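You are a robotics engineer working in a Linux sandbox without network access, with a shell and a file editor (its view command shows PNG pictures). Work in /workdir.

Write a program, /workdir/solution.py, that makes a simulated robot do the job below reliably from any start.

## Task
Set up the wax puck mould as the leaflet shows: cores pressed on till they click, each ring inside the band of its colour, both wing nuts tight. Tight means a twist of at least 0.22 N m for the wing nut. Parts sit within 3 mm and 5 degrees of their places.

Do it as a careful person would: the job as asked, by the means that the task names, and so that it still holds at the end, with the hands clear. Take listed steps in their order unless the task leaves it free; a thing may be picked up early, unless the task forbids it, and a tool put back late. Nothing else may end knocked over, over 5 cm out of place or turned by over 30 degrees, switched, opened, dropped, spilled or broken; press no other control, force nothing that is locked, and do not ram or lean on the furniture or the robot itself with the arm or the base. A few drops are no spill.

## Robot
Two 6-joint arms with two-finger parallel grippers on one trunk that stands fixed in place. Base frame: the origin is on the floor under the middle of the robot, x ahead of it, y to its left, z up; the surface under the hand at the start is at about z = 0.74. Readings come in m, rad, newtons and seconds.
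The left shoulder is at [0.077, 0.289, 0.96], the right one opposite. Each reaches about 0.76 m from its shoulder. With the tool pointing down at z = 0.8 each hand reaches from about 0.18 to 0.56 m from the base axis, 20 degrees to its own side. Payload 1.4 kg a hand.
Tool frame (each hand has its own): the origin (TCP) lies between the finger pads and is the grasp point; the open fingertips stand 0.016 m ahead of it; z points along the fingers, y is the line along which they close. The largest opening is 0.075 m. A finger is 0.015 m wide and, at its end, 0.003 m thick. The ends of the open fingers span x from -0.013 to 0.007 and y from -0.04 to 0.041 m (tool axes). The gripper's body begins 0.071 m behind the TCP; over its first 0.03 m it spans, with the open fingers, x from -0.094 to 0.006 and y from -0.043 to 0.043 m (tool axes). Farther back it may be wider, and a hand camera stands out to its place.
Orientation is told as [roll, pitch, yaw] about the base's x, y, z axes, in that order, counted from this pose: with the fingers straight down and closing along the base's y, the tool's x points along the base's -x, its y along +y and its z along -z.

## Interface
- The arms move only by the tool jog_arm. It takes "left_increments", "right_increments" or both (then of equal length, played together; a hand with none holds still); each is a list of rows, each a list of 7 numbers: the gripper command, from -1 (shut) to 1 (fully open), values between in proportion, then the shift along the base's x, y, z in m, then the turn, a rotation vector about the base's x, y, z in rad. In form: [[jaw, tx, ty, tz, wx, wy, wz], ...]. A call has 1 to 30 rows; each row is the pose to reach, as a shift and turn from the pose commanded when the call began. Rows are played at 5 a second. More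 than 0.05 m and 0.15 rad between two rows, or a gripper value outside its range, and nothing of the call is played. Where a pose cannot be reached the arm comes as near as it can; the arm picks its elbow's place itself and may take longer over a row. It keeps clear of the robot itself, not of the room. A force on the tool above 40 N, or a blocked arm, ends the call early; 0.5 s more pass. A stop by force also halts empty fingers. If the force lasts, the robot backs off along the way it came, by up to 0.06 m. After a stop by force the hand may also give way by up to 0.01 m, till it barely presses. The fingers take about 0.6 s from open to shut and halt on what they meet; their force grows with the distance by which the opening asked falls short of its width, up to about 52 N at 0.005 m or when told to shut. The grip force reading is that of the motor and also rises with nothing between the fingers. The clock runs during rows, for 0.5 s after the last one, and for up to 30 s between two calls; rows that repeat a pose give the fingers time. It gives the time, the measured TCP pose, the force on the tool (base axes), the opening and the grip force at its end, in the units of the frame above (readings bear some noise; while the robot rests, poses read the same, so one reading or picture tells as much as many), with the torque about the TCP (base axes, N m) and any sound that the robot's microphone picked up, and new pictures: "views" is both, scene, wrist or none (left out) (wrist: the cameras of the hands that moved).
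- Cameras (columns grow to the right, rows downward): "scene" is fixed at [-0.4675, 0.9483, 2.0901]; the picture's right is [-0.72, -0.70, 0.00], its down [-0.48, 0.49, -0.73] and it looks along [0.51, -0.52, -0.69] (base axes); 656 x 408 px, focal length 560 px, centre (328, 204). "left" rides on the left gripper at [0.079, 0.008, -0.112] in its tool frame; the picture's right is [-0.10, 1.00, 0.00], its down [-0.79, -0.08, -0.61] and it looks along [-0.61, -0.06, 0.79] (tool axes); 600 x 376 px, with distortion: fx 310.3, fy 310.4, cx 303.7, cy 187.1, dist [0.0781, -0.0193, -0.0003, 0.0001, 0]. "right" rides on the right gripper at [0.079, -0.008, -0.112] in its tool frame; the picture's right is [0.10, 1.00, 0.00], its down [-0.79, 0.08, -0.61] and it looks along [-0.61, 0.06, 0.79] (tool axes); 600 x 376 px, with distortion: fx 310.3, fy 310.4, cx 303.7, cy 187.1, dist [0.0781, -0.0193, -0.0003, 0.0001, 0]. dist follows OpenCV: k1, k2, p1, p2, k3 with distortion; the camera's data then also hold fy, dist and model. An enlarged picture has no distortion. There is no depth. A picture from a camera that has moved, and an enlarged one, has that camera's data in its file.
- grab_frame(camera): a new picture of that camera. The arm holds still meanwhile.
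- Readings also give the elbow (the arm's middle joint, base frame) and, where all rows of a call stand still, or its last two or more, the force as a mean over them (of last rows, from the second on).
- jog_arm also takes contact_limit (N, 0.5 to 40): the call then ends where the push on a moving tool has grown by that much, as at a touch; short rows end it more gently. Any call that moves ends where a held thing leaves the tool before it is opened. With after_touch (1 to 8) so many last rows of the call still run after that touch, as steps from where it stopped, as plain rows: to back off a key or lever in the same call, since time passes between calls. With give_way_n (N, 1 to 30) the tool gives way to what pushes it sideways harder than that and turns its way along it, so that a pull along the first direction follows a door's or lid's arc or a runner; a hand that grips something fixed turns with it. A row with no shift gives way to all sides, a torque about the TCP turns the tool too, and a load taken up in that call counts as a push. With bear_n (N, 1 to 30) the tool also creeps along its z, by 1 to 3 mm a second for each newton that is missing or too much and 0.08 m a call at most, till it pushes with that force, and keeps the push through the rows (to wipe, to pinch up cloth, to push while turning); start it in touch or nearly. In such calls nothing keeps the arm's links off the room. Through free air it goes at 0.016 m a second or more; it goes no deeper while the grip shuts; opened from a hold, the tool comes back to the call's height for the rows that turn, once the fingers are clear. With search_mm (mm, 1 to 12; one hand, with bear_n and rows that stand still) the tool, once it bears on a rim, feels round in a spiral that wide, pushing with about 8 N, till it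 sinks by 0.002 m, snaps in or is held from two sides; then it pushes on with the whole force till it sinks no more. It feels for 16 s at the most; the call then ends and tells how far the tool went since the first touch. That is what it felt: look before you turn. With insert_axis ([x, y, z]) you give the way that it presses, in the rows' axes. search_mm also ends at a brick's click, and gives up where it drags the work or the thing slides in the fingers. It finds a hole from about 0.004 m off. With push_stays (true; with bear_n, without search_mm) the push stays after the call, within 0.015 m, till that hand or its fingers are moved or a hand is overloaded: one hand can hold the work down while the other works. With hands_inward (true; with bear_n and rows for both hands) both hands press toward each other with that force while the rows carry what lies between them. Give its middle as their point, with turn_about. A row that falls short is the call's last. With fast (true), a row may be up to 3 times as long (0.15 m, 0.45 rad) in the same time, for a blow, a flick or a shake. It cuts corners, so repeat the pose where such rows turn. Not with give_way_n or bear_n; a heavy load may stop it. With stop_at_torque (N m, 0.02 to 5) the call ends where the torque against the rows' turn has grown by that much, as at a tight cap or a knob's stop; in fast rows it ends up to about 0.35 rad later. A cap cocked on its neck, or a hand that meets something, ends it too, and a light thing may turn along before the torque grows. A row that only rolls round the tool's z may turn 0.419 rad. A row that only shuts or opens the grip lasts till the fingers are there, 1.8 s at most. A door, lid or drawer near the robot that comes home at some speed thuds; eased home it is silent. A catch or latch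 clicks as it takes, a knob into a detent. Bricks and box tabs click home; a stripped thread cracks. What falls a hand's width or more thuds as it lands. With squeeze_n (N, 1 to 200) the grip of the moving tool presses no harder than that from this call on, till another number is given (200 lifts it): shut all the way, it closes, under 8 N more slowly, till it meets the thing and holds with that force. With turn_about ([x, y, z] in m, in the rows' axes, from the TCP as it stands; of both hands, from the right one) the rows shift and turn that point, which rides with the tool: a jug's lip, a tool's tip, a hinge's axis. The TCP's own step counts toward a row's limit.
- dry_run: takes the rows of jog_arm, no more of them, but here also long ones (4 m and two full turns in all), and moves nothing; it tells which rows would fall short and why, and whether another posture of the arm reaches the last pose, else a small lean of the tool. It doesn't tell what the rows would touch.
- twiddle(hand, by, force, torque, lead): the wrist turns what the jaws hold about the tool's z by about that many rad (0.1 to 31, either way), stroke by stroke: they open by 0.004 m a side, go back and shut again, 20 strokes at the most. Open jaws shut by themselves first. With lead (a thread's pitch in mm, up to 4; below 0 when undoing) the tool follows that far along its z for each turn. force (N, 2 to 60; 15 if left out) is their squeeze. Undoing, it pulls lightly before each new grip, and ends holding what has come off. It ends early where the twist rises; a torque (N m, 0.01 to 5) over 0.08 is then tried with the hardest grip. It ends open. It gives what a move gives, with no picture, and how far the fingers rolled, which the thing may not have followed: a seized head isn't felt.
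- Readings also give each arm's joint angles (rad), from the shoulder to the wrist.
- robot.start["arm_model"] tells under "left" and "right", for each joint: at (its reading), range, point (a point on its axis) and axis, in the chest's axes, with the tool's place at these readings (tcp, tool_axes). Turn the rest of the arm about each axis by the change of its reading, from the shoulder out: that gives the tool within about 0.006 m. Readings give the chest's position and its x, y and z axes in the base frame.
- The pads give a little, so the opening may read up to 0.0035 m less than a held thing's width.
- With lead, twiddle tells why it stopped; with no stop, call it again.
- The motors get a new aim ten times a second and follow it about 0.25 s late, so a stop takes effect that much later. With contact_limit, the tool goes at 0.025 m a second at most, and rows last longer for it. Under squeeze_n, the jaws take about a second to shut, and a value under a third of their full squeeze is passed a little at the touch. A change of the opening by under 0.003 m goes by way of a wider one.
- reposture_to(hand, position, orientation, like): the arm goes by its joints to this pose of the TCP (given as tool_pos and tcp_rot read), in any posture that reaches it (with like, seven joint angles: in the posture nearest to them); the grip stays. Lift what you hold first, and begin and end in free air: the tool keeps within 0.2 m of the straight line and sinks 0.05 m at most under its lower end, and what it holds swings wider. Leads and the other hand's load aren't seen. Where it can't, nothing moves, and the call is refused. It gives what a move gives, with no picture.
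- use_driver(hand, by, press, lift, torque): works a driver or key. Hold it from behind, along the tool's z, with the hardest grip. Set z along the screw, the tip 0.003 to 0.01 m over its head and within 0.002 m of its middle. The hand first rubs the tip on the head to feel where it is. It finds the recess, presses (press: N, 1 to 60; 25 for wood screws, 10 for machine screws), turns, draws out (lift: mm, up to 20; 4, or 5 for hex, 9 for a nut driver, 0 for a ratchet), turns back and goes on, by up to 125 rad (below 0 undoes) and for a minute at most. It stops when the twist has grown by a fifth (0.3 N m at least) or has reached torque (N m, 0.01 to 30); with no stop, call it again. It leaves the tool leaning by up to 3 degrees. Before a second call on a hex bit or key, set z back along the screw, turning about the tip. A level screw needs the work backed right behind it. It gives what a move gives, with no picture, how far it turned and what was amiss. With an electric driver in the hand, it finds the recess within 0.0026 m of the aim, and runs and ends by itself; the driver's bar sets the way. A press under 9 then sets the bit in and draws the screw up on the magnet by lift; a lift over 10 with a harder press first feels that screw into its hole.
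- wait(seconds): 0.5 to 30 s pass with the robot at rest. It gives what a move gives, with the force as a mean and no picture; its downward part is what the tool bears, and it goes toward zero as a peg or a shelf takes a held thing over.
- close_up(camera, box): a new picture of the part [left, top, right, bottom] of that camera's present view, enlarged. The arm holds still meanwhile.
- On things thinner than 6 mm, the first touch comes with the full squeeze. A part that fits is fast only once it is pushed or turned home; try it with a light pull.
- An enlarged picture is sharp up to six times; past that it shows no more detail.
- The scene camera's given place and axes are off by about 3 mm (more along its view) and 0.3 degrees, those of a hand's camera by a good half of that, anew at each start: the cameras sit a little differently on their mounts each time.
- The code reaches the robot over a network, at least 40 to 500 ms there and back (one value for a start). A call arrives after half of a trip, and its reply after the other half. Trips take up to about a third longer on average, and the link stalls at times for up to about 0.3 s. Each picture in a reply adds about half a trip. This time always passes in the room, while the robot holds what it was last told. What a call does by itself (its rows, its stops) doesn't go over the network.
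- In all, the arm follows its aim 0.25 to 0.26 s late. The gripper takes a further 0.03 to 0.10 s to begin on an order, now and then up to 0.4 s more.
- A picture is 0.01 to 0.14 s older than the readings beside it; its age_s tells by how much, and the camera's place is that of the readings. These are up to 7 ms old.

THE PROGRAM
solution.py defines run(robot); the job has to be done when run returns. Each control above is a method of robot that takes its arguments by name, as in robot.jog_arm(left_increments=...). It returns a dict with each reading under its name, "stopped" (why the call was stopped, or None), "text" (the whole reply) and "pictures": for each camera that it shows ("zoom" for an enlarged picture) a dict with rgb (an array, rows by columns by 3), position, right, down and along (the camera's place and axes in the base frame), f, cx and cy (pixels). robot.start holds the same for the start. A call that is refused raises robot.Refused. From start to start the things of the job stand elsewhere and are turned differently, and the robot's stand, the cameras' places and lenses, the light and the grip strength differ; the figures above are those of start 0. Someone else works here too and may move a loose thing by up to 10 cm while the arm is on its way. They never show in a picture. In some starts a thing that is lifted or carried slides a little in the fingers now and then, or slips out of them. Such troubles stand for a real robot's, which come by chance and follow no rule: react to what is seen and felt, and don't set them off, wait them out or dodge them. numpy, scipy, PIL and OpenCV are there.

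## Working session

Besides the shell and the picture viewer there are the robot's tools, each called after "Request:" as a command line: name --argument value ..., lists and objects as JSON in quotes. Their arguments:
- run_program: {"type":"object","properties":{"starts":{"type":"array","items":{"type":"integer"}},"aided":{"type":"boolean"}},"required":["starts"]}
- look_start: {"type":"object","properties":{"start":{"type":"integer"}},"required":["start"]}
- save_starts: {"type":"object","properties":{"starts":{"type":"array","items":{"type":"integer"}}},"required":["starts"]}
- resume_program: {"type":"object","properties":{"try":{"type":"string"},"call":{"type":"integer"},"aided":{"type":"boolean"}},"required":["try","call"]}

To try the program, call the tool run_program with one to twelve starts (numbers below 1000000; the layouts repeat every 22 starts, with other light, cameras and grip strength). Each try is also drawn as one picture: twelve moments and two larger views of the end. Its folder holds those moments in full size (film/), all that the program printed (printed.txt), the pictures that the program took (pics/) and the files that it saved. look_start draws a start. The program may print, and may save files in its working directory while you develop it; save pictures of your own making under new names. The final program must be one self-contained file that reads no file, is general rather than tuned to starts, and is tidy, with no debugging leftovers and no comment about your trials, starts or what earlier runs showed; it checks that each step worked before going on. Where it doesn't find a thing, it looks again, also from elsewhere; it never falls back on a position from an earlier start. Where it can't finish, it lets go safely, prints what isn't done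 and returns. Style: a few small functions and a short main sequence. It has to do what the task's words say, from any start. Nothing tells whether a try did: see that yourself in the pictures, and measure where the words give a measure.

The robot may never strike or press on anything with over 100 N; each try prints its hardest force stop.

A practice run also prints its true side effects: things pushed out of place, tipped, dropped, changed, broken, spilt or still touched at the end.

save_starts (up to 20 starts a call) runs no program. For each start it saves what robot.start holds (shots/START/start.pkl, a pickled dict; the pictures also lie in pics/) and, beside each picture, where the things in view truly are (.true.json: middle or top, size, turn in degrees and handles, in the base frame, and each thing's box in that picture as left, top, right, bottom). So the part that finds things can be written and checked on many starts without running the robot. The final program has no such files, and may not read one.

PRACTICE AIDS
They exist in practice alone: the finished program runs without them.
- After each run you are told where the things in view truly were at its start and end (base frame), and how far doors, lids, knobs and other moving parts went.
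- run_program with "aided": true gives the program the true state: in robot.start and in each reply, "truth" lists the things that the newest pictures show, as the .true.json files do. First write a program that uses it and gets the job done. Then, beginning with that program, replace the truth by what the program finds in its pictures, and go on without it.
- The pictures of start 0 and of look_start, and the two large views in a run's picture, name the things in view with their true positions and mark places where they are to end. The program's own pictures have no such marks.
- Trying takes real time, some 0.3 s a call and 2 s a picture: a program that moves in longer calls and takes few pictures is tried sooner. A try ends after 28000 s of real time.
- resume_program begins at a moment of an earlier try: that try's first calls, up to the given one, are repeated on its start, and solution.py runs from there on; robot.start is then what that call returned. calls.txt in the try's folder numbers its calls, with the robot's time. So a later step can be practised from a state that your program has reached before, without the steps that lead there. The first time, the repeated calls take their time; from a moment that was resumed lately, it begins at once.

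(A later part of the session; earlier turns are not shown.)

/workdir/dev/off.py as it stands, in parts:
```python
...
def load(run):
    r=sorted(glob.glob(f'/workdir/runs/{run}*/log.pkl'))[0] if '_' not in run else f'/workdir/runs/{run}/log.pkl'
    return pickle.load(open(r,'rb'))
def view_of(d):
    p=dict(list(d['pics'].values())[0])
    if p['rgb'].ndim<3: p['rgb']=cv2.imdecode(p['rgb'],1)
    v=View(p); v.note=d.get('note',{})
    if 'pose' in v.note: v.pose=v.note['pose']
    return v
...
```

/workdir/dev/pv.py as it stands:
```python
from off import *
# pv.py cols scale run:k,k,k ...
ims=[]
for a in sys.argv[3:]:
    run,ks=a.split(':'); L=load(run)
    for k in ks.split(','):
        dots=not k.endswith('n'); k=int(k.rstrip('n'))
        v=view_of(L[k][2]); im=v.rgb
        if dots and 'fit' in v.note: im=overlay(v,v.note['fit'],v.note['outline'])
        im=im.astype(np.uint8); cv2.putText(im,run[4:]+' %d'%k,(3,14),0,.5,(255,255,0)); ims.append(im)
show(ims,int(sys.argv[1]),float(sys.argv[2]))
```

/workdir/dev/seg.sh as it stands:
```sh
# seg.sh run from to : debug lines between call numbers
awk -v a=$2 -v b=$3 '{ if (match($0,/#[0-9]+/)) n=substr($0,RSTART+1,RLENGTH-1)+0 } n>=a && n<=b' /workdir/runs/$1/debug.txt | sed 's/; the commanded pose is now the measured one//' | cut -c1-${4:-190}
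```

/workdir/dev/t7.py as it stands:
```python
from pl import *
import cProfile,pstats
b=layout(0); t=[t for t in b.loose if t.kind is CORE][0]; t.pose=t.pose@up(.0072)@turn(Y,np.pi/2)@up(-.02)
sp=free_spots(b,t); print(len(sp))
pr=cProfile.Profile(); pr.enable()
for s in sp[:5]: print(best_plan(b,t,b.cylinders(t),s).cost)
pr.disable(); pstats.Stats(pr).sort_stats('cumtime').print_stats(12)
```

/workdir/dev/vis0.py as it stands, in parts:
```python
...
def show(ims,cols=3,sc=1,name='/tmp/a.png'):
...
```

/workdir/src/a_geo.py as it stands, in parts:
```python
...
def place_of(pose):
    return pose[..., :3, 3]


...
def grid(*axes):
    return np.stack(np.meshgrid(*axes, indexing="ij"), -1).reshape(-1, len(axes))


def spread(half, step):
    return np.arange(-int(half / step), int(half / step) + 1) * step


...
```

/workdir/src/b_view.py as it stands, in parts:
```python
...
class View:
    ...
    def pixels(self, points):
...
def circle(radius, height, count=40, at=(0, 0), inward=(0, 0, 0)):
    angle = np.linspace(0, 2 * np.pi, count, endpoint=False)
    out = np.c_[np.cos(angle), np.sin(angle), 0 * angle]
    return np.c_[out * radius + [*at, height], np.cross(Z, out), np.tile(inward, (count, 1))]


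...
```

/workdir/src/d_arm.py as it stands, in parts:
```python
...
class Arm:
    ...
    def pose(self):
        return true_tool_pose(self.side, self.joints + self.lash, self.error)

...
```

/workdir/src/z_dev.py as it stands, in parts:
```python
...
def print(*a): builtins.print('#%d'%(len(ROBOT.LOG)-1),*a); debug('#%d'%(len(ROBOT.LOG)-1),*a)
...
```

```bash
cd /workdir/dev && sh seg.sh 033_start36 335 400 220; echo ...; sh seg.sh 033_start36 510 800 220
```

```text
  #339 see mould 0.57 [ 0.7 -0.7  1.3  1.5 -1.2 -1.5]
  #340 see orange ring 0.93 [ 0.8  0.   1.2 -0.5 -1.9  0.1]
  seated [ 0.791  0.014 -0.102] 0.002
MOVE teal ring left (-0.041, 0.04) cost 0.5 lean 0.28 [0.52  0.266 0.74 ] #340
  #342 see teal ring 0.96 [-1.   0.4  0.8  9.3 -7.1 -6.4]
  #346 see teal ring 0.93 [-0.2 -0.2 -0.2 10.7 -1.9 -5. ]
  grasp miss [-0.884  0.383 -0.862]
  #348 see teal ring 0.97 [ 0.8  0.4  2.9 -1.1 -1.4  0.9]
  #351 see teal ring 0.94 [-0.4 -0.3 -0.2 -1.9 -3.6 -0.3]
  #352 see mould 0.58 [-0.8 -0.7 -1.7 -4.4 -4.2  1.5]
  peck 0 [0. 0. 0.] [ 1.2 -1.   0.2]
  #355 see teal ring 0.94 [ 0.1  0.4 -0.1  2.   1.6 -0.6]
  #356 see mould 0.59 [-0.   1.8  0.1  1.6  3.6  7.9]
  peck 1 [0. 0. 0.] [ 0.7 -1.  -0.4]
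  peck 2 [0. 0. 0.] [-1.2 -0.5 -6.3]
  pressed [-0.992 -1.311  0.01  -1.47   1.673 -0.688]
  #363 see mould 0.60 [ 0.3 -1.2  0.2 -0.6 -3.4 -6.9]
  #364 see teal ring 0.84 [-1.  -0.1  0.4 -0.5  1.9  1. ]
  seated [0.578 1.11  0.395] 0.005
#364 Setback: no loose teal ring is in sight
teal ring [(0.82, [0.534, 0.602, 0.745])]
clamp plate [(0.41, [0.583, -0.272, 0.74])]
washer [(0.52, [0.334, 0.059, 0.739]), (0.49, [0.436, -0.188, 0.737])]
wing nut [(0.64, [0.414, -0.274, 0.74]), (0.59, [0.361, -0.193, 0.739])]
MOVE teal ring left (0.041, -0.04) cost 0.9 lean 0.49 [0.534 0.602 0.745] #391
  #393 see teal ring 0.89 [-1.1  2.9  1.8 27.9 -1.8 -6.3]
  #397 see teal ring 0.98 [-0.3 -0.1 -0.2 26.5 -0.7 14.8]
  grasp miss [-1.634 -0.134 -0.53 ]
...
  #516 see mould 0.62 [-0.   0.   0.1  0.1 -0.9 -0.5]
  #517 see washer 0.66 [-0.9 -0.1 -0.   1.7  1.1 -0. ]
  seated [-0.229  0.869 -0.199] 0.003
MOVE wing nut left (0.098, 0) cost 2.0 lean 0.70 [ 0.361 -0.193  0.739] #517
  #519 see wing nut 0.70 [ 0.2  3.8  4.1  3.1 -9.6 11. ]
  #524 see wing nut 0.69 [-1.5 -0.8  0.2 -1.   8.1 -3.3]
  grasp miss [-2.836 -0.336 -0.093]
  #529 see wing nut 0.76 [-0.3 -0.8  0.4 -3.5  6.8 -0.9]
  grasp miss [-1.52   0.759 -3.736]
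  #532 see wing nut 0.72 [ 0.   0.3  0.1 -2.4  7.8 -0.9]
  grasp miss [-0.738  1.631 -3.327]
  #534 see wing nut 0.69 [  1.4   0.2  -3.    1.2 -27.6  -1.2]
  #537 see wing nut 0.69 [-0.1 -0.2  0.5 -9.4 -8.2  4.9]
  #538 see mould 0.69 [ 0.8  0.5  1.  -0.6  1.4  1.9]
  #539 see stud 0.68 [-0.7 -0.1 -0.1  0.1 -0.   0. ]
  #539 see stud 0.78 [ 0.6 -0.3  0.1  0.1  0.1  0. ]
  #541 stopped: stopped in row 13 (left hand): the held thing left the tool
#541 Setback: stopped in row 13 (left hand): the held thing left the tool
wing nut [(0.6, [0.415, -0.274, 0.738]), (0.52, [0.516, 0.152, 0.804], 0.95)]
MOVE wing nut left (0.098, 0) cost 3.2 lean 0.07 [0.516 0.152 0.804] #569
  #571 see wing nut 0.84 [ -3.   -4.    0.7 -15.1  -8.1  -0.2]
  #572 see mould 0.70 [-2.5 -2.2  0.1  4.3 -2.8 -1.4]
  #573 see wing nut 0.81 [ 0.2  0.7  0.1 -1.2 -1.3  1.2]
  seated [-0.172  0.584  1.568] 0.968
  #577 see wing nut 0.81 [-0.3 -0.2  0.7 -1.4 -3.  10.2]
  grasp miss [-0.343  1.13  -0.011]
#578 Setback: the wing nut is not in the hand
wing nut [(0.56, [0.416, -0.273, 0.737]), (0.32, [0.547, 0.26, 0.744], 1.39), (0.25, [0.378, -0.264, 0.783], 0.27)]
#606 Setback: a part or its place is out of reach
wing nut [(0.6, [0.415, -0.273, 0.738]), (0.27, [0.548, 0.257, 0.739])]
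MOVE wing nut right (-0.098, 0) cost 0.7 lean 0.35 [ 0.415 -0.273  0.738] #632
  #634 see wing nut 0.87 [ -0.7  -0.2   2.8 -18.8  -8.9   6.6]
  #638 see wing nut 0.71 [ -0.3  -0.5  -0.4 -12.4  13.8 -17.5]
  grasp miss [1.027 0.363 0.196]
  #640 see wing nut 0.76 [-0.9  0.5  0.8 -1.6  3.3  7.1]
  #643 see wing nut 0.74 [ 0.6  0.2  0.1  5.3 -0.1 10.5]
  #644 see mould 0.67 [-2.2 -4.8 -0.3 -0.9 -0.6 -0.3]
  #645 see stud 0.61 [ 0.7 -0.9 -0.  -0.2  0.1 -0. ]
  #645 see stud 0.84 [ 0.5  0.5  0.1 -0.1  0.1 -0. ]
  peck 0 [0. 0. 0.] [ 1.2 -0.2  0.1]
  #648 see wing nut 0.75 [-0.1  0.2  0.3  5.8  8.9 12.4]
  #649 see mould 0.68 [-0.2 -0.5 -0.1 -0.8  1.3  1.6]
  peck 1 [0. 0. 0.] [-0.1 -1.  -4. ]
  pressed [ 0.765 -0.507  0.07  -3.334 -2.325  5.062]
  #656 see mould 0.77 [ 0.2 -0.7 -0.1 -2.8 -0.5 -1.3]
  #657 see wing nut 0.84 [    0.7    -1.2     0.2   -17.5    -1.9 -1282.1]
  seated [-0.561 -0.746  0.022] 0.014
MOVE wing nut left (0.098, 0) cost 0.7 lean 0.21 [0.548 0.257 0.739] #657
  #660 see wing nut 0.59 [   1.3   11.3   -3.2 1190.3 1047.5 -214.7]
#660 Setback: a part or its place is out of reach
wing nut [(0.31, [0.534, 0.265, 0.759], 2.02)]
#687 Setback: a part or its place is out of reach
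wing nut [(0.31, [0.548, 0.26, 0.741], 1.39)]
#713 Setback: a part or its place is out of reach
wing nut [(0.31, [0.532, 0.266, 0.761], 1.97)]
#739 Setback: a part or its place is out of reach
wing nut [(0.32, [0.546, 0.257, 0.741])]
MOVE wing nut left (0.098, 0) cost 0.7 lean 0.21 [0.546 0.257 0.741] #765
  #767 see wing nut 0.60 [   0.8   10.3   -0.1 1122.7 1107.8 -351.5]
#767 Setback: a part or its place is out of reach
wing nut []
#794 Setback: no loose wing nut is in sight
wing nut [(0.27, [0.534, 0.264, 0.76], 2.04)]
```

```bash
cd /workdir/dev && sh seg.sh 033_start22 160 240 220; cat slips.py; python3 slips.py 2>&1 | tail -40
```

```text
  #164 see mould 0.80 [-0.   0.1  0.4 -0.4 -0.8 -0.2]
  #165 see disc 0.97 [-0.4  0.5  0.5  0.7  0.4  0.3]
  seated [0.345 0.429 0.103] 0.002
MOVE core right (0.041, -0.04) cost 2.7 lean 0.77 [ 0.68  -0.125  0.739] #165
  #168 see core 1.00 [ -0.4   0.4   1.7   7.1 -13.5   0.6]
  #175 see core 0.90 [ 0.1  2.   0.3 -4.2 -1.8  0.2]
  grasp miss [ 0.197  1.434 -4.491]
  #177 see core 0.91 [ -0.8  -0.3   2.3 -23.5  31.3  -0. ]
  #180 see core 0.92 [-0.9 -0.8 -0.9 -7.7  4.1  0.3]
  #181 see mould 0.61 [-0.5  0.6  0.5  0.7  0.2  0.5]
  peck 0 [0. 0. 0.] [ 0.1 -0.6 -1.6]
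  #184 see core 0.72 [  3.1   2.2  -0.3 -24.9  52.8  -0.5]
  #185 see mould 0.83 [-0.6  0.2 -0.7  0.2  1.2  3.5]
  peck 1 [0. 0. 0.] [ 0.9 -0.6 -1.7]
  peck 2 [0. 0. 0.] [-0.2  0.3 -1.7]
  peck 3 [0.5 0.4 0. ] [ 0.7 -0.2 -2. ]
  #189 see core 0.73 [-1.3  0.4  0.6  0.7 19.4 -0.3]
  #190 see mould 0.86 [-0.2  0.   0.2 -0.4  0.3 -0.4]
  peck 4 [-1.1 -0.1  0. ] [-1.2  0.1 -1.5]
  peck 5 [ 1.2 -0.5  0. ] [ 1.4  0.5 -4.8]
  #196 stopped: stopped in row 6 (right hand): the arm was blocked
  #197 stopped: stopped in row 15 (right hand): the arm was blocked
#197 Setback: the core does not click
core [(0.89, [0.639, -0.105, 0.74]), (0.68, [0.529, -0.01, 0.751], 0.0), (0.67, [0.413, -0.289, 0.74]), (0.63, [0.452, -0.415, 0.741]), (0.33, [0.612, 0.059, 0.776], 1.91), (0.32, [0.549, -0.057, 0.754], 1.63)]
orange ring [(0.87, [0.614, 0.347, 0.743]), (0.87, [0.659, 0.052, 0.741])]
teal ring [(0.86, [0.546, 0.44, 0.743]), (0.76, [0.274, 0.231, 0.74])]
clamp plate [(0.63, [0.64, -0.34, 0.741])]
washer [(0.61, [0.509, -0.22, 0.736]), (0.58, [0.237, -0.362, 0.738])]
wing nut [(0.65, [0.33, -0.054, 0.739]), (0.62, [0.309, -0.173, 0.736])]
MOVE core right (0.041, -0.04) cost 2.2 lean 0.49 [ 0.529 -0.01   0.751] #225
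  #227 see core 1.00 [-7.1 -4.7 13.7  7.3 -7.2  0.5]
  #232 see core 0.97 [-0.  -0.4 -0.1  9.6 -9.   0.7]
  grasp miss [ 0.617 -0.351 -0.766]
  #234 see core 0.96 [  0.4  -0.5   2.2  15.7 -40.8   1.3]
  #237 see core 1.00 [-0.4  0.2  0.4 -1.1 11.4  0.1]
  #238 see mould 0.71 [-0.7  2.   0.7  1.9 -1.2  1.3]
  #240 heard snap
  peck 0 [0. 0. 0.] [-0.5  0.  -9.2]
  pressed [-0.406 -0.568 -0.347 -6.525 -3.339  1.357]
from off import *
for r in sorted(glob.glob('/workdir/runs/*/log.pkl')):
    name=r.split('/')[-2]
    if name[:3]<(sys.argv[1] if len(sys.argv)>1 else '020'): continue
    L=pickle.load(open(r,'rb')); kind=None; t0=None; n=0
    for k,(nm,kw,d) in enumerate(L):
        if d.get('note',{}).get('kind') not in (None,'mould','stud'): kind=d['note']['kind']
        if nm!='jog_arm': continue
        h='left' if 'left_increments' in kw else 'right'; rows=kw[h+'_increments']
        if 'squeeze_n' in kw and rows[0][0]==-1: t0=d['clock']; p0=np.array(d[h+'_tool_pos']); n+=1
        if d.get('stopped') and 'left the tool' in d['stopped'] and rows[0][0]==-1:
            print(name,k,kind,'grip no',n,'dt %.1f'%(d['clock']-t0),((np.array(d[h+'_tool_pos'])-p0)*1000).round(),d.get('heard'))
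    print(name,'grips',n)
029_start8 grips 0
030_start8 grips 0
031_start16 grips 18
031_start21 84 disc grip no 2 dt 3.0 [ 1.  1. 30.] None
031_start21 grips 20
032_start1 66 disc grip no 1 dt 4.8 [ 57. -70. 112.] None
032_start1 104 disc grip no 2 dt 4.7 [ 46. -60. 111.] None
032_start1 379 orange ring grip no 12 dt 3.7 [-3. -0. 28.] None
032_start1 grips 13
032_start12 grips 18
032_start19 92 disc grip no 2 dt 8.3 [  14. -384.   44.] None
032_start19 grips 2
032_start2 350 teal ring grip no 12 dt 4.5 [ 74. -31. 111.] None
032_start2 438 washer grip no 15 dt 4.5 [100.  46. 125.] None
032_start2 grips 19
032_start3 150 core grip no 5 dt 7.5 [-80. 238.  66.] None
032_start3 grips 8
032_start4 grips 17
032_start5 grips 10
032_start6 grips 21
032_start7 grips 17
032_start9 grips 19
033_start22 grips 18
033_start27 grips 18
033_start32 grips 13
033_start33 grips 17
033_start35 grips 18
033_start36 109 disc grip no 3 dt 3.2 [ 2.  1. 31.] None
033_start36 541 wing nut grip no 17 dt 13.0 [168. 348.  62.] None
033_start36 grips 19
033_start37 107 disc grip no 2 dt 17.1 [ 113. -142.    9.] None
033_start37 475 washer grip no 14 dt 4.4 [ 47.  42. 125.] None
033_start37 grips 14
033_start39 66 disc grip no 1 dt 4.0 [  7. -20. 110.] None
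033_start39 grips 19
033_start40 67 disc grip no 1 dt 7.1 [  89. -462.   58.] None
033_start40 110 disc grip no 2 dt 2.6 [ 5.  0. 36.] None
033_start40 grips 19
033_start42 65 disc grip no 1 dt 7.1 [ -52. -305.   46.] None
033_start42 grips 10
```

```bash
cd /workdir/dev && python3 pv.py 3 1 033_start36:537,571n,573,577,660n,767
```

```text
(no output)
```

View /tmp/a.png

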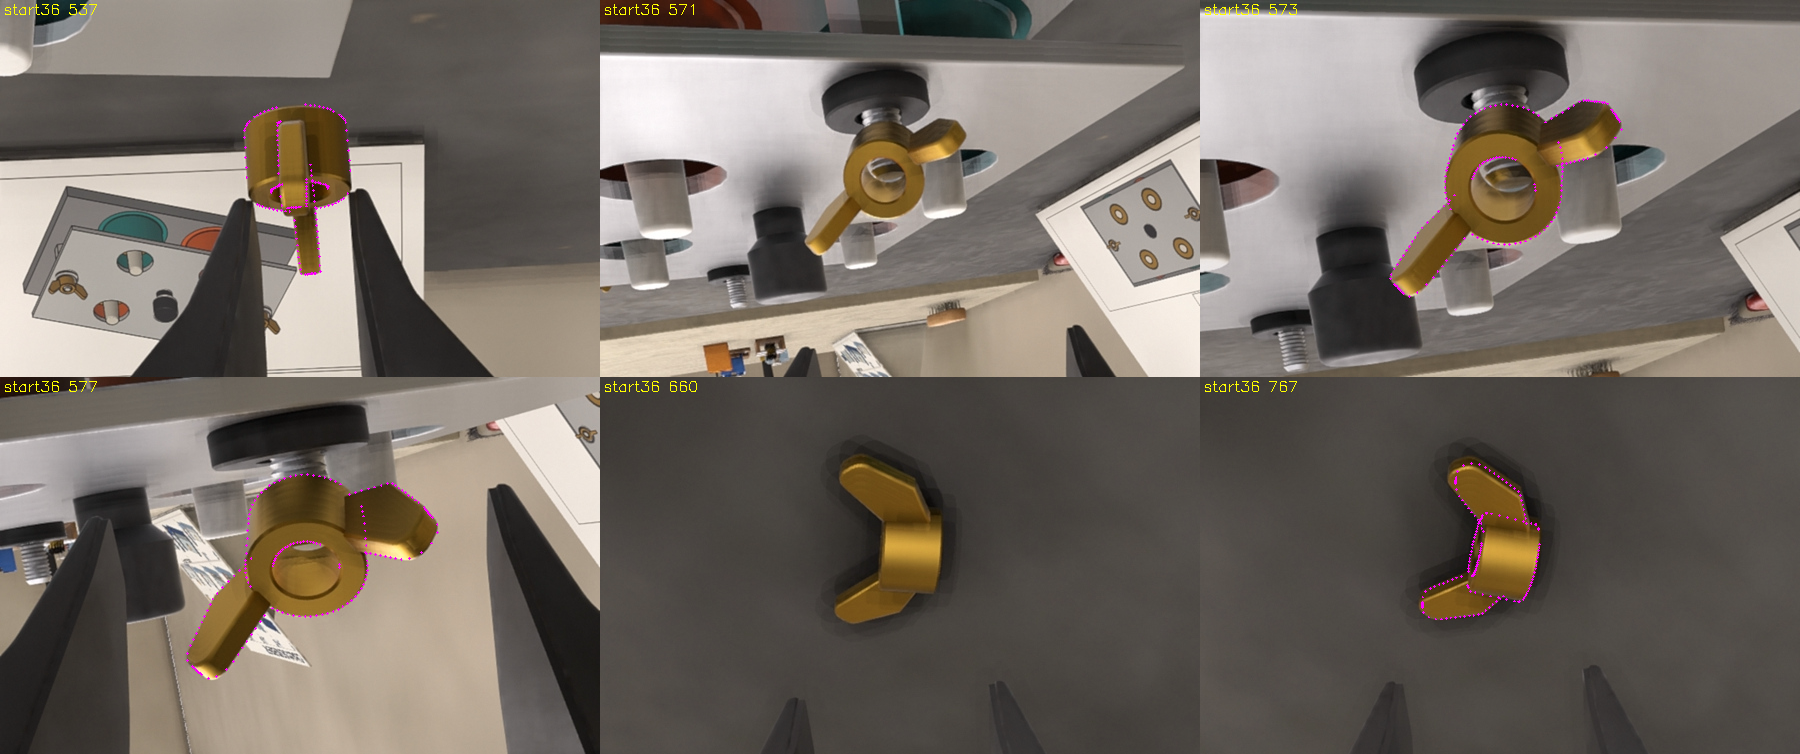

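```bash
cd /workdir/dev && sh seg.sh 033_start42 307 410 200; cat > /tmp/t.py <<'E'
from off import *
L=load('033_start42')
ks=[k for k in range(310,338) if 'pics' in L[k][2]]
print(ks)
ims=[]
for k in [ks[6],ks[7],ks[14],ks[15],339,344]:
    v=view_of(L[k][2]); im=v.rgb.copy()
    print(k,place_of(v.pose))
    for x,z,c in (.158,.845,(255,0,0)),(.158,.74,(0,255,0)),(.2,.74,(0,0,255)):
        for q in v.pixels(grid([x],spread(.4,.02),[z])): cv2.circle(im,(int(q[0]),int(q[1])),2,c,-1)
    ims.append(im.astype(np.uint8))
show(ims,3,1)
E
python3 /tmp/t.py 2>&1 || (cp /tmp/t.py t7.py; python3 t7.py)
```

```text
  #307 see orange ring 0.87 [ 0.7  0.1  0.9 -3.4 -2.7  0.5]
  seated [-0.326  0.269 -0.313] 0.002
MOVE orange ring right (-0.041, -0.04) cost 0.2 lean 0.00 [ 0.227 -0.004  0.74 ] #307
  #310 see orange ring 0.07 [-3.7 -5.5 -1.1 -3.5 -0.6  0. ]
#310 Setback: the orange ring is not where it was
orange ring [(0.42, [0.207, -0.063, 0.74])]
teal ring [(0.85, [0.552, 0.289, 0.743]), (0.83, [0.653, 0.252, 0.743])]
clamp plate [(0.17, [0.627, -0.359, 0.741])]
washer [(0.66, [0.549, 0.012, 0.74]), (0.59, [0.461, -0.413, 0.737])]
wing nut [(0.68, [0.37, -0.307, 0.738]), (0.63, [0.665, -0.181, 0.738])]
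MOVE orange ring right (-0.041, -0.04) cost 0.2 lean 0.00 [ 0.207 -0.063  0.74 ] #337
  #339 see orange ring 0.60 [-1.5  4.   0.2  5.   0.9  4.1]
  #344 see orange ring 0.00 [ 0.4 -0.4 -0.  -0.   0.5  0. ]
#344 Setback: the orange ring is not where it was
orange ring [(0.79, [0.206, -0.063, 0.74])]
teal ring [(0.85, [0.552, 0.289, 0.743]), (0.83, [0.653, 0.252, 0.743])]
clamp plate [(0.38, [0.626, -0.359, 0.741])]
washer [(0.7, [0.55, 0.009, 0.738]), (0.59, [0.461, -0.413, 0.736])]
wing nut [(0.64, [0.664, -0.181, 0.739]), (0.64, [0.371, -0.307, 0.739])]
MOVE orange ring right (-0.041, -0.04) cost 0.3 lean 0.00 [ 0.206 -0.063  0.74 ] #371
  #373 see orange ring 0.57 [-1.1  3.4  0.3  5.2  0.4  2.3]
  #380 see orange ring 0.00 [ 0.2 -0.6 -0.1  0.3 -0.1 -0. ]
#380 Setback: the orange ring is not where it was
orange ring [(0.8, [0.206, -0.061, 0.74])]
teal ring [(0.86, [0.552, 0.287, 0.743]), (0.84, [0.652, 0.25, 0.743])]
clamp plate [(0.64, [0.627, -0.356, 0.742])]
washer [(0.68, [0.55, 0.008, 0.738]), (0.54, [0.461, -0.411, 0.738])]
wing nut [(0.63, [0.665, -0.18, 0.739]), (0.59, [0.37, -0.306, 0.739])]
MOVE orange ring right (-0.041, -0.04) cost 0.3 lean 0.00 [ 0.206 -0.061  0.74 ] #407
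  #409 see orange ring 0.51 [-1.4  1.2  0.6  3.7  0.9 -1.1]
Traceback (most recent call last):
  File "/tmp/t.py", line 1, in <module>
    from off import *
ModuleNotFoundError: No module named 'off'
[310, 313, 314, 316, 317, 319, 320, 322, 323, 326, 327, 329, 330, 332, 333, 335, 336]
320 [0.25 0.37 1.12]
322 [0.13 0.37 1.12]
333 [ 0.25 -0.37  1.12]
335 [ 0.13 -0.37  1.12]
339 [ 0.14 -0.1   0.92]
344 [ 0.14 -0.1   0.88]
```

View /tmp/a.png

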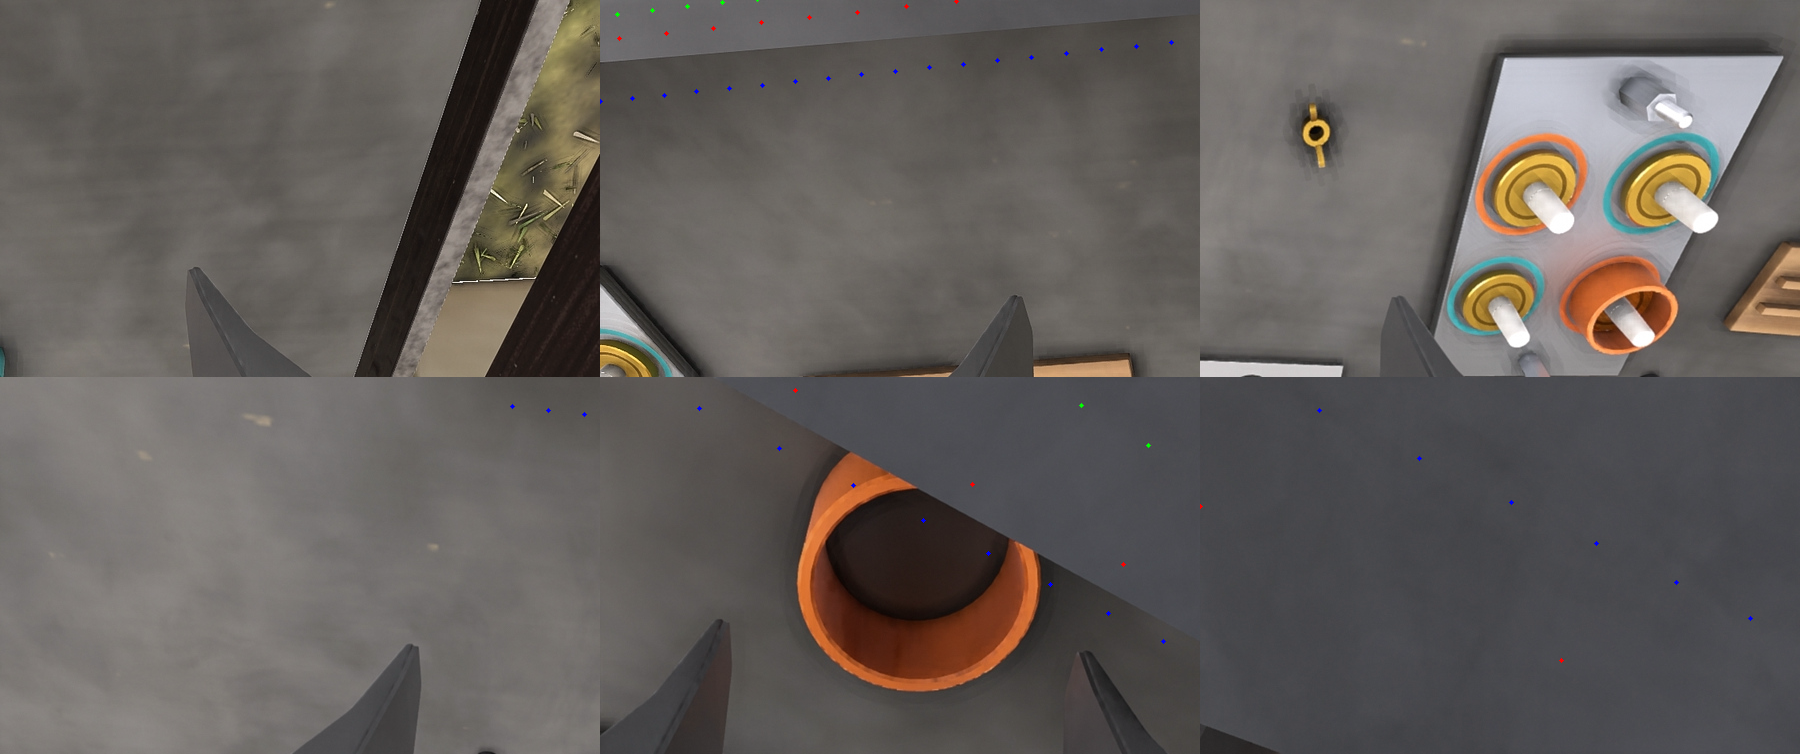

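View /workdir/start0/pics/000_scene.png

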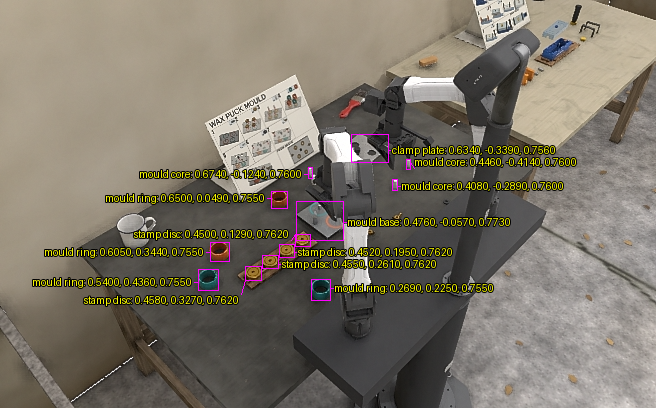

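```bash
cd /workdir/dev && cat > t7.py <<'E'
from off import *
np.set_printoptions(precision=4)
L=load('033_start42')
obs={322:[(0,62),(599,14)],339:[(118,1),(599,261)],344:[(0,351),(75,375)]}
A=[];b=[]
for k,ps in obs.items():
    v=view_of(L[k][2]); c=place_of(v.pose)
    for p in ps:
        d=v.pose[:3,:3]@np.r_[(np.array(p)-v.centre)/v.focal,1]
        s=d[0]/d[2]; A.append([1,-s]); b.append(c[0]-s*c[2]); print(k,c,s)
x=np.linalg.lstsq(np.array(A),np.array(b),rcond=None)[0]; print(x,np.array(A)@x-b)
E
python3 t7.py; sh seg.sh 033_start32 380 420; sh seg.sh 033_start33 479 800 | grep -v "see wing" | head -150; cat pl.py t5.py t6.py
```

```text
322 [0.1284 0.3701 1.1238] -0.13311544838460448
322 [0.1284 0.3701 1.1238] -0.15360453654209255
339 [ 0.1379 -0.099   0.9204] -0.297721409978822
339 [ 0.1379 -0.099   0.9204] -0.3129378461916414
344 [ 0.1354 -0.0955  0.878 ] -1.1296745862180386
344 [ 0.1354 -0.0955  0.878 ] -1.1251746239656246
[0.1634 0.8524] [-0.0012 -0.0067  0.0052  0.0042 -0.0008 -0.0007]
  #380 see clamp plate 0.66 [-0.1 -1.  -0.3 -3.2  0.9  3.7]
  seated [-0.038  1.055 -0.292] 0.003
MOVE washer right (-0.098, 0) cost 2.7 lean 0.42 [ 0.593 -0.075  0.739] #380
  #382 see washer 0.72 [ 2.9 -5.4  3.5  5.7 -5.1 -0. ]
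  #390 see washer 0.03 [-1.7  1.6 -0.8  0.1  0.1  0. ]
#390 Setback: the washer is not where it was
washer [(0.59, [0.595, -0.077, 0.738]), (0.59, [0.34, -0.313, 0.735]), (0.49, [0.497, -0.009, 0.808], 0.91), (0.45, [0.319, -0.005, 0.791], 0.99), (0.45, [0.498, -0.048, 0.774], 2.15), (0.45
wing nut [(0.62, [0.257, -0.324, 0.736]), (0.61, [0.484, -0.459, 0.74])]
MOVE washer right (-0.098, 0) cost 2.7 lean 0.42 [ 0.595 -0.077  0.738] #417
  #419 see washer 0.57 [ 1.2 -2.9  4.   8.5 -0.6 -0.3]
  seated [ 0.922 -1.504 -0.554] 0.01
TIGHTEN (0.098, 0) left #479
  #482 see mould 0.70 [-0.4  1.  -0.6 11.3  2.1 -1. ]
  key -0.43 tilt 0.65 [ 0.4 -0.6  1.2] height 6.5
  turned -1.87 -1.88 0.03
  key 1.76 tilt 0.54 [0.8 0.6 0.2] height 7.4
  #494 stopped: stopped in row 2 (left hand): the held thing left the tool
#494 Setback: stopped in row 2 (left hand): the held thing left the tool
TIGHTEN (0.098, 0) left #522
  #524 see mould 0.71 [2.  2.6 0.3 5.7 0.6 0.2]
  key 1.38 tilt 0.54 [0.3 1.2 3. ] height 6.5
  turned -1.87 -1.86 0.07
  key 1.77 tilt 0.45 [-0.2  0.   2.6] height 5.9
  #538 stopped: stopped in row 4 (left hand): the held thing left the tool
  turned -1.87 -1.85 0.01
  key 1.78 tilt 0.45 [0.2 0.  0.1] height 5.4
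  #545 stopped: stopped in row 16 (left hand): the held thing left the tool
  turned -1.87 0.41 -0.01
  turned -1.87 -1.84 0.05
  key 1.78 tilt 0.45 [0.3 0.6 3.2] height 5.4
  turned -1.87 -1.86 0.02
  key 1.77 tilt 0.53 [0.5 0.9 3.6] height 4.3
  turned -1.87 -1.85 0.05
  key 1.78 tilt 0.45 [-1.6  1.   1. ] height 4.1
  turned -1.87 -1.86 0.07
  key 1.77 tilt 0.53 [1.3 0.3 0.4] height 2.9
  #574 stopped: stopped in row 13 (left hand): the held thing left the tool
  turned -1.87 0.4 -0.01
  turned -1.87 -1.85 0.07
  key 1.78 tilt 0.45 [-0.2  0.2 -0.5] height 2.8
  #582 stopped: stopped in row 16 (left hand): the held thing left the tool
  turned -1.87 0.37 -0.01
  turned -1.87 -1.85 0.04
  key 1.78 tilt 0.45 [-0.5  1.5  1.3] height 1.7
  turned -1.87 -1.86 0.07
  key 1.77 tilt 0.44 [-0.6  0.5  3.2] height 0.3
  turned -1.87 -1.85 0.06
  key 1.78 tilt 0.44 [-0.6  1.   3.3] height 0.6
  turned -1.87 -1.86 0.03
  key 1.77 tilt 0.44 [-0.7  1.   1.2] height -0.6
  turned -1.87 -1.87 0.05
  key 1.77 tilt 0.65 [1.  0.8 3.4] height -0.0
  #617 stopped: stopped in row 16 (left hand): the torque grew by the amount asked
  turned -1.87 -0.9 0.11
  turned -0.95 -0.97 0.02
  turned -1.87 -1.9 -0.01
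  key 1.74 tilt 0.44 [-2.2  2.  16.9] height -0.6
#624 Setback: the fingers do not get round the nut
TIGHTEN (0.098, 0) left #651
  #653 see mould 0.73 [ 2.9  2.5 -0.3  5.2  1.9 -1.4]
  key -0.08 tilt 0.66 [ 0.5 -0.9  0.3] height 0.1
  turned -1.87 -1.86 0.04
  key 1.77 tilt 0.44 [-2.3  0.6  4.2] height -0.5
  turned -1.87 -1.82 0.21
  key 1.81 tilt 0.44 [-1.1  0.1  1.6] height -1.0
  #673 stopped: stopped in row 19 (left hand): the held thing left the tool
  turned -1.87 0.02 -0.03
  turned -1.87 -1.84 0.03
  key 1.79 tilt 0.44 [-1.  -0.7  3.3] height -0.7
  #680 stopped: stopped in row 27 (left hand): the torque grew by the amount asked
  turned -1.87 -0.86 0.23
  #681 stopped: stopped in row 3 (left hand): the held thing left the tool
  turned -0.91 -0.93 0.01
  turned -1.87 -1.85 0.07
  key 1.78 tilt 0.44 [-1.6  1.2  0.6] height -1.0
  #688 stopped: stopped in row 6 (left hand): the held thing left the tool
  turned -1.87 1.51 0.02
  turned -1.87 -1.88 -0.02
  key 1.76 tilt 0.44 [ 1.   0.4 -1.7] height -0.5
  #697 stopped: stopped in row 6 (left hand): the torque grew by the amount asked
  turned -1.87 1.48 0.12
  turned 1.43 1.43 0.17
  turned 1.38 1.4 0.35
  turned 1.33 1.35 0.29
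  turned 1.28 1.3 0.32
  turned 1.23 1.25 0.28
  turned 1.18 1.19 0.32
  turned 1.13 1.14 0.27
  turned 1.08 1.1 0.33
  turned 1.03 1.05 0.36
  turned 0.98 1.01 0.34
  turned 0.93 0.95 0.36
  turned 0.88 0.9 0.32
  turned 0.83 0.84 0.25
  turned 0.78 0.79 0.21
  #712 stopped: stopped in row 3 (left hand): the held thing left the tool
  turned 0.73 0.73 0.06
  turned -1.87 -1.87 -0.04
  key 1.76 tilt 0.44 [-0.2 -0.6  0.5] height -0.7
  #720 stopped: stopped in row 6 (left hand): the torque grew by the amount asked
  turned -1.87 1.56 0.07
  turned 1.51 1.49 0.09
  #722 stopped: stopped in row 16 (left hand): the held thing left the tool
  turned -1.87 0.07 0.01
  turned -1.87 -1.87 0.02
  key 1.76 tilt 0.44 [-0.7  0.2 -1.8] height -0.5
  #730 stopped: stopped in row 8 (left hand): the torque grew by the amount asked
  turned -1.87 1.28 0.16
  turned 1.23 1.25 0.26
  turned 1.18 1.21 0.34
  turned 1.13 1.17 0.35
  turned 1.08 1.11 0.34
  turned 1.03 1.07 0.35
  turned 0.98 1.01 0.34
  turned 0.93 0.97 0.39
  turned 0.88 0.91 0.43
  turned 0.83 0.86 0.36
  turned 0.78 0.82 0.39
  turned 0.73 0.76 0.35
  turned 0.68 0.71 0.37
  turned 0.63 0.66 0.3
  #744 stopped: stopped in row 3 (left hand): the held thing left the tool
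  turned 0.58 0.59 -0.02
  turned -1.87 -1.88 -0.01
  key 1.76 tilt 0.44 [-0.5  1.7  4.5] height -0.7
  #751 stopped: stopped in row 8 (left hand): the torque grew by the amount asked
  turned -1.87 1.19 0.14
  turned 1.14 1.15 0.39
  turned 1.09 1.12 0.47
TIGHTEN (-0.098, 0) right #754
  #757 see mould 0.68 [  0.4  -2.1   1.6 -12.8  -2.9  -0.8]
  key -0.38 tilt 0.6 [ 0.6 -0.5  0.8] height 6.7
  turned -1.87 -1.86 0.06
  key 1.73 tilt 0.46 [ 0.6 -0.4  3.4] height 5.8
  #768 stopped: stopped in row 2 (right hand): the held thing left the tool
#768 Setback: stopped in row 2 (right hand): the held thing left the tool
TIGHTEN (0.098, 0) left #796
  #798 see mould 0.70 [ 2.6  3.4 -0.7  5.6  2.  -0.2]
from off import *
import json,types,os
def layout(k):
    S=pickle.load(open(f'/workdir/shots/{k}/start.pkl','rb')); T=[]
    for f in sorted(glob.glob(f'/workdir/shots/{k}/pics/*.true.json'))[::-1]:
        for t in json.load(open(f))['things']:
            if not any(u['centre']==t['centre'] for u in T):
                im=S['pictures'][f.split('_')[-1].split('.')[0]]['rgb']; b=t.get('box',[0,0,9,9]); t['rb']=np.subtract(*im[max(b[1],0):b[3],max(b[0],0):b[2]].reshape(-1,3).mean(0)[[0,2]]/np.median(im,(0,1))[[0,2]]); T.append(t)
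    b=Bench(types.SimpleNamespace(start=S))
    N={'stamp disc':DISC,'mould core':CORE,'clamp plate':PLATE,'thick washer':WASHER,'wing nut':NUT,'mould base':BASE}
    rings=sorted([t for t in T if t['name']=='mould ring'],key=lambda t:-t['rb'])
    for t in T:
        kind=N.get(t['name']) or (RINGS['orange' if rings.index(t)<2 else 'teal'] if t in rings else None)
        if kind is None: continue
        P=shift([float(os.environ.get('DX',0)),0,0])@shift([*t['centre'][:2],kind.foot])@turn(Z,np.radians(t['yaw']))
        if kind is BASE: b.base=P
        else: b.loose.append(Thing(kind,P))
        if kind is DISC: b.board.append([*place_of(P),.045])
    return b
def one(k):
    b=layout(k); out=[]; t0=time.time()
    for t in b.loose:
        if shut_in(b,t):
            p=best_plan(b,t,b.cylinders(t),free_spots(b,t)[0]); out.append('ASIDE %s %.1f/%d'%(t.kind.name,p.cost,round(np.degrees(np.pi-tilt_of(p.grasp))))); t.pose=p.end
    for kind in SEATS:
        for it in range(9):
            if not b.free_seats(kind) or not any(t.kind is kind for t in b.loose): break
            try: p=next_move(b,kind)
            except Failed as e: out.append(str(e)); break
            if p.arm is None: out.append('NONE '+kind.name); break
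            if p.cost>2.5 or not p.at: out.append('%s%s%s %.1f/%d'%(kind.name[:2],p.arm.name[0].upper(),'' if p.at else '*STAGE',p.cost,round(np.degrees(np.pi-tilt_of(p.grasp)))))
            if p.at: b.loose.remove(p.thing); b.fitted.append((kind,p.at))
            else: p.thing.pose=p.end
    return '%d (%ds): '%(k,time.time()-t0)+' '.join(out)
if __name__=='__main__':
    from multiprocessing import Pool
    for r in Pool(2).imap(one,[int(a) for a in sys.argv[1:]] or range(22)): print(r)
from off import *
TN={'disc':'stamp disc','core':'mould core','orange ring':'mould ring','teal ring':'mould ring','washer':'thick washer','wing nut':'wing nut','clamp plate':'clamp plate'}
def survey(L,k0):
    k=next(k for k in range(k0,len(L)) if 'state' in L[k][2].get('note',{})); st=pickle.loads(L[k][2]['note']['state'])
    ks=[j for j in range(k+1,k+30) if j<len(L) and 'pics' in L[j][2]][:16]
    return st,ks
if __name__=='__main__':
  ims=[]
  for run,k0,kind in ('032_start3',244,CORE),('032_start19',92,DISC),('027_start0',151,DISC):
    L=load(run); st,ks=survey(L,k0); V=[view_of(L[k][2]) for k in ks]
    print(run,ks[0],{(tuple(t['centre']),t['tilt']) for k in ks for t in L[k][2].get('truth') or [] if t['name']==TN[kind.name] and t['tilt']>3})
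    known=[Thing(KINDS_[n],st['base']@shift([*at,KINDS_[n].seat])) for n,at in st['fitted'] if n==kind.name]
    t0=time.time(); up_=likeliest([t for v in V for t in sightings(v,kind,{kind.foot,TABLE},doubt(2,5,.01,.07))]); print([(round(t.score,2),t.middle) for t in up_],time.time()-t0)
    known+=[t for t in up_ if t.score>.5]
    for k,v in zip(ks,V):
        t0=time.time(); F=fallen_sightings(v,kind,known)
        if F: print(' ',k,'%.1fs'%(time.time()-t0),[('%.2f'%t.score,(t.middle*1000).round().tolist(),round(np.degrees(tilt_of(t.pose)))) for t in F])
        for t in F:
            if t.score>.3:
                c=np.clip(v.pixels(t.middle).astype(int),80,v.size-80); ims.append(overlay(v,t.pose,outline_of(kind.edges,v,t.pose))[c[1]-80:c[1]+80,c[0]-80:c[0]+80].astype(np.uint8))
  show(ims,6,1.5)
from pl import *
def desc(p):
    if p.arm is None: return 'NONE'
    a,b=p.start@p.grasp,p.end@p.grasp; L=lambda T:round(np.degrees(np.arcsin(-T[2,0])))
    return '%s %.1f %d>%d%s'%(p.arm.name[0],p.cost,L(a),L(b),' seat' if p.at else ' laid' if tilt_of(p.end)>1 else ' up')
def one(k):
    rng=np.random.default_rng(k); out=[]; t0=time.time()
    for trial in range(2):
        b=layout(k); b.loose=[t for t in b.loose if t.kind is not DISC]; b.fitted=[(DISC,at) for at in PINS]
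        cores=[t for t in b.loose if t.kind is CORE]; t=cores[0]
        for c,at in zip(cores[1:1+rng.integers(4)],PINS): b.loose.remove(c); b.fitted.append((CORE,at))
        while 1:
            P=shift(place_of(t.pose)+rng.normal(0,.04,3)*[1,1,0]) if trial else b.base@shift(rng.uniform(-1,1,3)*[.1,.06,0])
            P=P@up(.0072)@turn(Z,rng.uniform(0,7))@turn(Y,np.pi/2)@up(-.02)
            cyl=b.cylinders(t); cyl=cyl[cyl[:,2]>P[2,3]-.004]
            if clearance(carried(P,grid([0],[0],[0,.01,.02,.03,.04]))[None]*[1,1,0],cyl)[0]>.007: break
        t.pose=P; t.fallen=True
        for it in range(4):
            p=next_move(b,CORE); out.append(desc(p))
            if p.at or p.arm is None: break
            t.pose=p.end
        out.append('|')
    return '%d (%ds): '%(k,time.time()-t0)+', '.join(out)
from multiprocessing import Pool
for r in Pool(2).imap(one,[int(a) for a in sys.argv[1:]]): print(r)
```

```bash
cd /workdir/runs && for r in 033_start22 033_start27 033_start35 033_start39 033_start40; do echo == $r; grep -E "TIGHTEN|turned|key|stopped" $r/debug.txt | awk '/TIGHTEN/{if(s)print s; s=$0; on=1; next} !on{next} /key/{k=" |K tilt "$4" h "$NF; n=0; next} /turned/{ if($4>.11||n>0|| $3>-1.7){ if(n==0) s=s k; s=s" "$3":"$4; n++} } END{print s}'; done; grep -E "TIGHTEN|turned|key|stopped" 033_start33/debug.txt | awk '/TIGHTEN/{if(s)print s; s=$0; on=1; next} !on{next} /key/{k=" |K tilt "$4" h "$NF; n=0; next} /turned/{ if($4>.11||n>0){ if(n==0) s=s k; s=s" "$3":"$4; n++} } END{print s}'; ls 033_start33; tail -5 033_start33/printed.txt
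```

```text
== 033_start22
TIGHTEN (0.098, 0) left #546 |K tilt 0.0 h -0.3 -0.59:0.17 -0.6:0.45
TIGHTEN (-0.098, 0) right #646 |K tilt 0.0 h 6.6 -1.63:-0.04 -1.87:0.01 |K tilt 0.0 h -1.2 -0.85:0.09 -0.88:0.22 -0.92:0.37 -0.95:0.44 -1.01:0.27 -1.07:0.29 -1.12:0.28 -1.17:0.31 -1.22:0.33 -1.27:0.33 -1.31:0.36 -1.36:0.45 -1.41:0.33 -1.47:0.39 -1.51:0.38 -1.56:0.46
TIGHTEN (0.098, 0) left #757 |K tilt 0.17 h -0.1 -0.59:0.2 -0.63:0.24 -0.67:0.26 -0.71:0.35 -0.75:0.4 -0.8:0.46
== 033_start27
TIGHTEN (0.098, 0) left #542 |K tilt 0.02 h 0.3 -0.65:0.17 -0.67:0.28 -0.71:0.4 -0.75:0.52
TIGHTEN (-0.098, 0) right #639 |K tilt 0.0 h 4.1 0.02:-0.02 -1.86:0.07 |K tilt 0.0 h -0.8 0.87:0.02 -0.58:0.18 -0.61:0.22 -0.64:0.36 -0.69:0.39 -0.73:0.44 -0.77:0.49
TIGHTEN (0.098, 0) left #740 |K tilt 0.25 h -0.3 -0.71:0.22 -0.73:0.32 -0.78:0.47
== 033_start35
TIGHTEN (0.098, 0) left #561 |K tilt 0.0 h -0.4 -0.1:0.17 -0.13:0.2 -0.18:0.24 -0.22:0.21 -0.27:0.26 -0.32:0.28 -0.37:0.26 -0.42:0.3 -0.47:0.3 -0.53:0.29 -0.57:0.31 -0.61:0.48
TIGHTEN (-0.098, 0) right #668 |K tilt 0.0 h -1.6 0.81:0.12 0.77:0.21 0.72:0.21 0.68:0.15 0.63:0.26 0.58:0.22 0.53:0.23 0.49:0.25 0.44:0.25 0.39:0.26 0.34:0.32 0.29:0.34 0.25:0.28 0.2:0.33 0.15:0.31 0.1:0.38 0.05:0.37 0.01:0.42 -0.04:0.42 -0.09:0.37 -0.14:0.45
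TIGHTEN (0.098, 0) left #784 |K tilt 0.05 h -0.3 -0.44:0.15 -0.45:0.36 -0.49:0.4 -0.53:0.46
== 033_start39
TIGHTEN (0.098, 0) left #581 |K tilt 0.0 h -1.9 -1.85:0.17 |K tilt 0.0 h -2.6 0.17:0.18 0.15:0.35 0.1:0.31 0.05:0.34 0.0:0.32 -0.04:0.3 -0.09:0.41 -0.15:0.38 -0.19:0.34 -0.24:0.38 -0.29:0.36 -0.34:0.45
TIGHTEN (-0.098, 0) left #692 |K tilt 0.0 h -1.6 0.84:0.14 0.81:0.22 0.76:0.23 0.71:0.19 0.66:0.23 0.62:0.24 0.56:0.24 0.52:0.29 0.47:0.31 0.43:0.28 0.38:0.47
TIGHTEN (0.098, 0) left #795 |K tilt 0.0 h -2.1 -0.28:0.17 -0.29:0.4 -0.32:0.51
== 033_start40
TIGHTEN (0.098, 0) left #565 |K tilt 0.0 h 0.0 -1.35:0.08 -1.37:0.37 -1.4:0.45
TIGHTEN (-0.098, 0) left #661 |K tilt 0.0 h -0.7 0.48:0.16 0.45:0.3 0.41:0.37 0.37:0.42 0.32:0.45 0.28:0.6
TIGHTEN (0.098, 0) left #759 |K tilt 0.0 h -0.9 -1.46:0.17 -1.48:0.42 -1.52:0.44 -1.57:0.63
TIGHTEN (0.098, 0) left #479
TIGHTEN (0.098, 0) left #522
TIGHTEN (0.098, 0) left #651 |K tilt 0.44 h -0.5 -1.82:0.21 |K tilt 0.44 h -0.7 -0.86:0.23 -0.93:0.01 -1.85:0.07 |K tilt 0.44 h -0.5 1.48:0.12 1.43:0.17 1.4:0.35 1.35:0.29 1.3:0.32 1.25:0.28 1.19:0.32 1.14:0.27 1.1:0.33 1.05:0.36 1.01:0.34 0.95:0.36 0.9:0.32 0.84:0.25 0.79:0.21 0.73:0.06 -1.87:-0.04 |K tilt 0.44 h -0.5 1.28:0.16 1.25:0.26 1.21:0.34 1.17:0.35 1.11:0.34 1.07:0.35 1.01:0.34 0.97:0.39 0.91:0.43 0.86:0.36 0.82:0.39 0.76:0.35 0.71:0.37 0.66:0.3 0.59:-0.02 -1.88:-0.01 |K tilt 0.44 h -0.7 1.19:0.14 1.15:0.39 1.12:0.47
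TIGHTEN (-0.098, 0) right #754
TIGHTEN (0.098, 0) left #796 |K tilt 0.44 h -0.1 1.14:0.24 1.1:0.28 1.05:0.31 1.0:0.04 -1.87:-0.0 |K tilt 0.44 h -0.3 1.14:0.2 1.11:0.3 1.07:0.38 1.02:0.4 0.97:0.37 0.92:0.37 0.88:0.35 0.83:0.57
TIGHTEN (-0.098, 0) right #858
TIGHTEN (0.098, 0) left #901 |K tilt 0.44 h -0.4 1.08:0.22 1.04:0.18 1.0:0.37 0.95:0.41 0.9:0.42 0.86:0.43 0.82:0.52
TIGHTEN (-0.098, 0) right #955
TIGHTEN (0.098, 0) left #991 |K tilt 0.44 h -0.8 0.88:0.22 0.83:0.14 0.82:0.02 -1.87:0.02 |K tilt 0.44 h -1.1 0.86:0.19 0.84:0.35 0.8:0.36 0.75:0.41 0.69:0.37 0.65:0.37 0.59:0.33 0.54:0.33 0.49:0.35 0.45:0.43 0.4:0.46
TIGHTEN (-0.098, 0) right #1028
TIGHTEN (0.098, 0) left #1071 |K tilt 0.44 h -0.5 0.88:0.21 0.85:0.3 0.81:0.37 0.77:0.42 0.71:0.39 0.67:0.42 0.62:0.51
TIGHTEN (-0.098, 0) right #1158
TIGHTEN (0.098, 0) left #1194 |K tilt 0.45 h -0.1 1.1:0.12 1.0:0.0 -1.87:0.01 |K tilt 0.45 h 0.1 0.78:0.29 0.75:0.37 0.7:0.38 0.66:0.42 0.61:0.47
TIGHTEN (-0.098, 0) right #1232
TIGHTEN (0.098, 0) left #1268
calls.txt
debug.txt
film
film.png
log.pkl
pics
printed.txt
solution.py
                 ~~~~~~~~~~~~~~~~~~^^^^^^^^^^^^^^^^^^^^^^^^^^^^^^^^^^^^^^^^^^^^^^^^^^^^^^^^^^^^^^^^^^^^^^^^^
  File "solution.py", line 1313, in f
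    if time.time()-T0>LIMIT*60 or len(s.LOG)>1600: raise RuntimeError('dev guard')
                                                   ^^^^^^^^^^^^^^^^^^^^^^^^^^^^^^^
RuntimeError: dev guard
```

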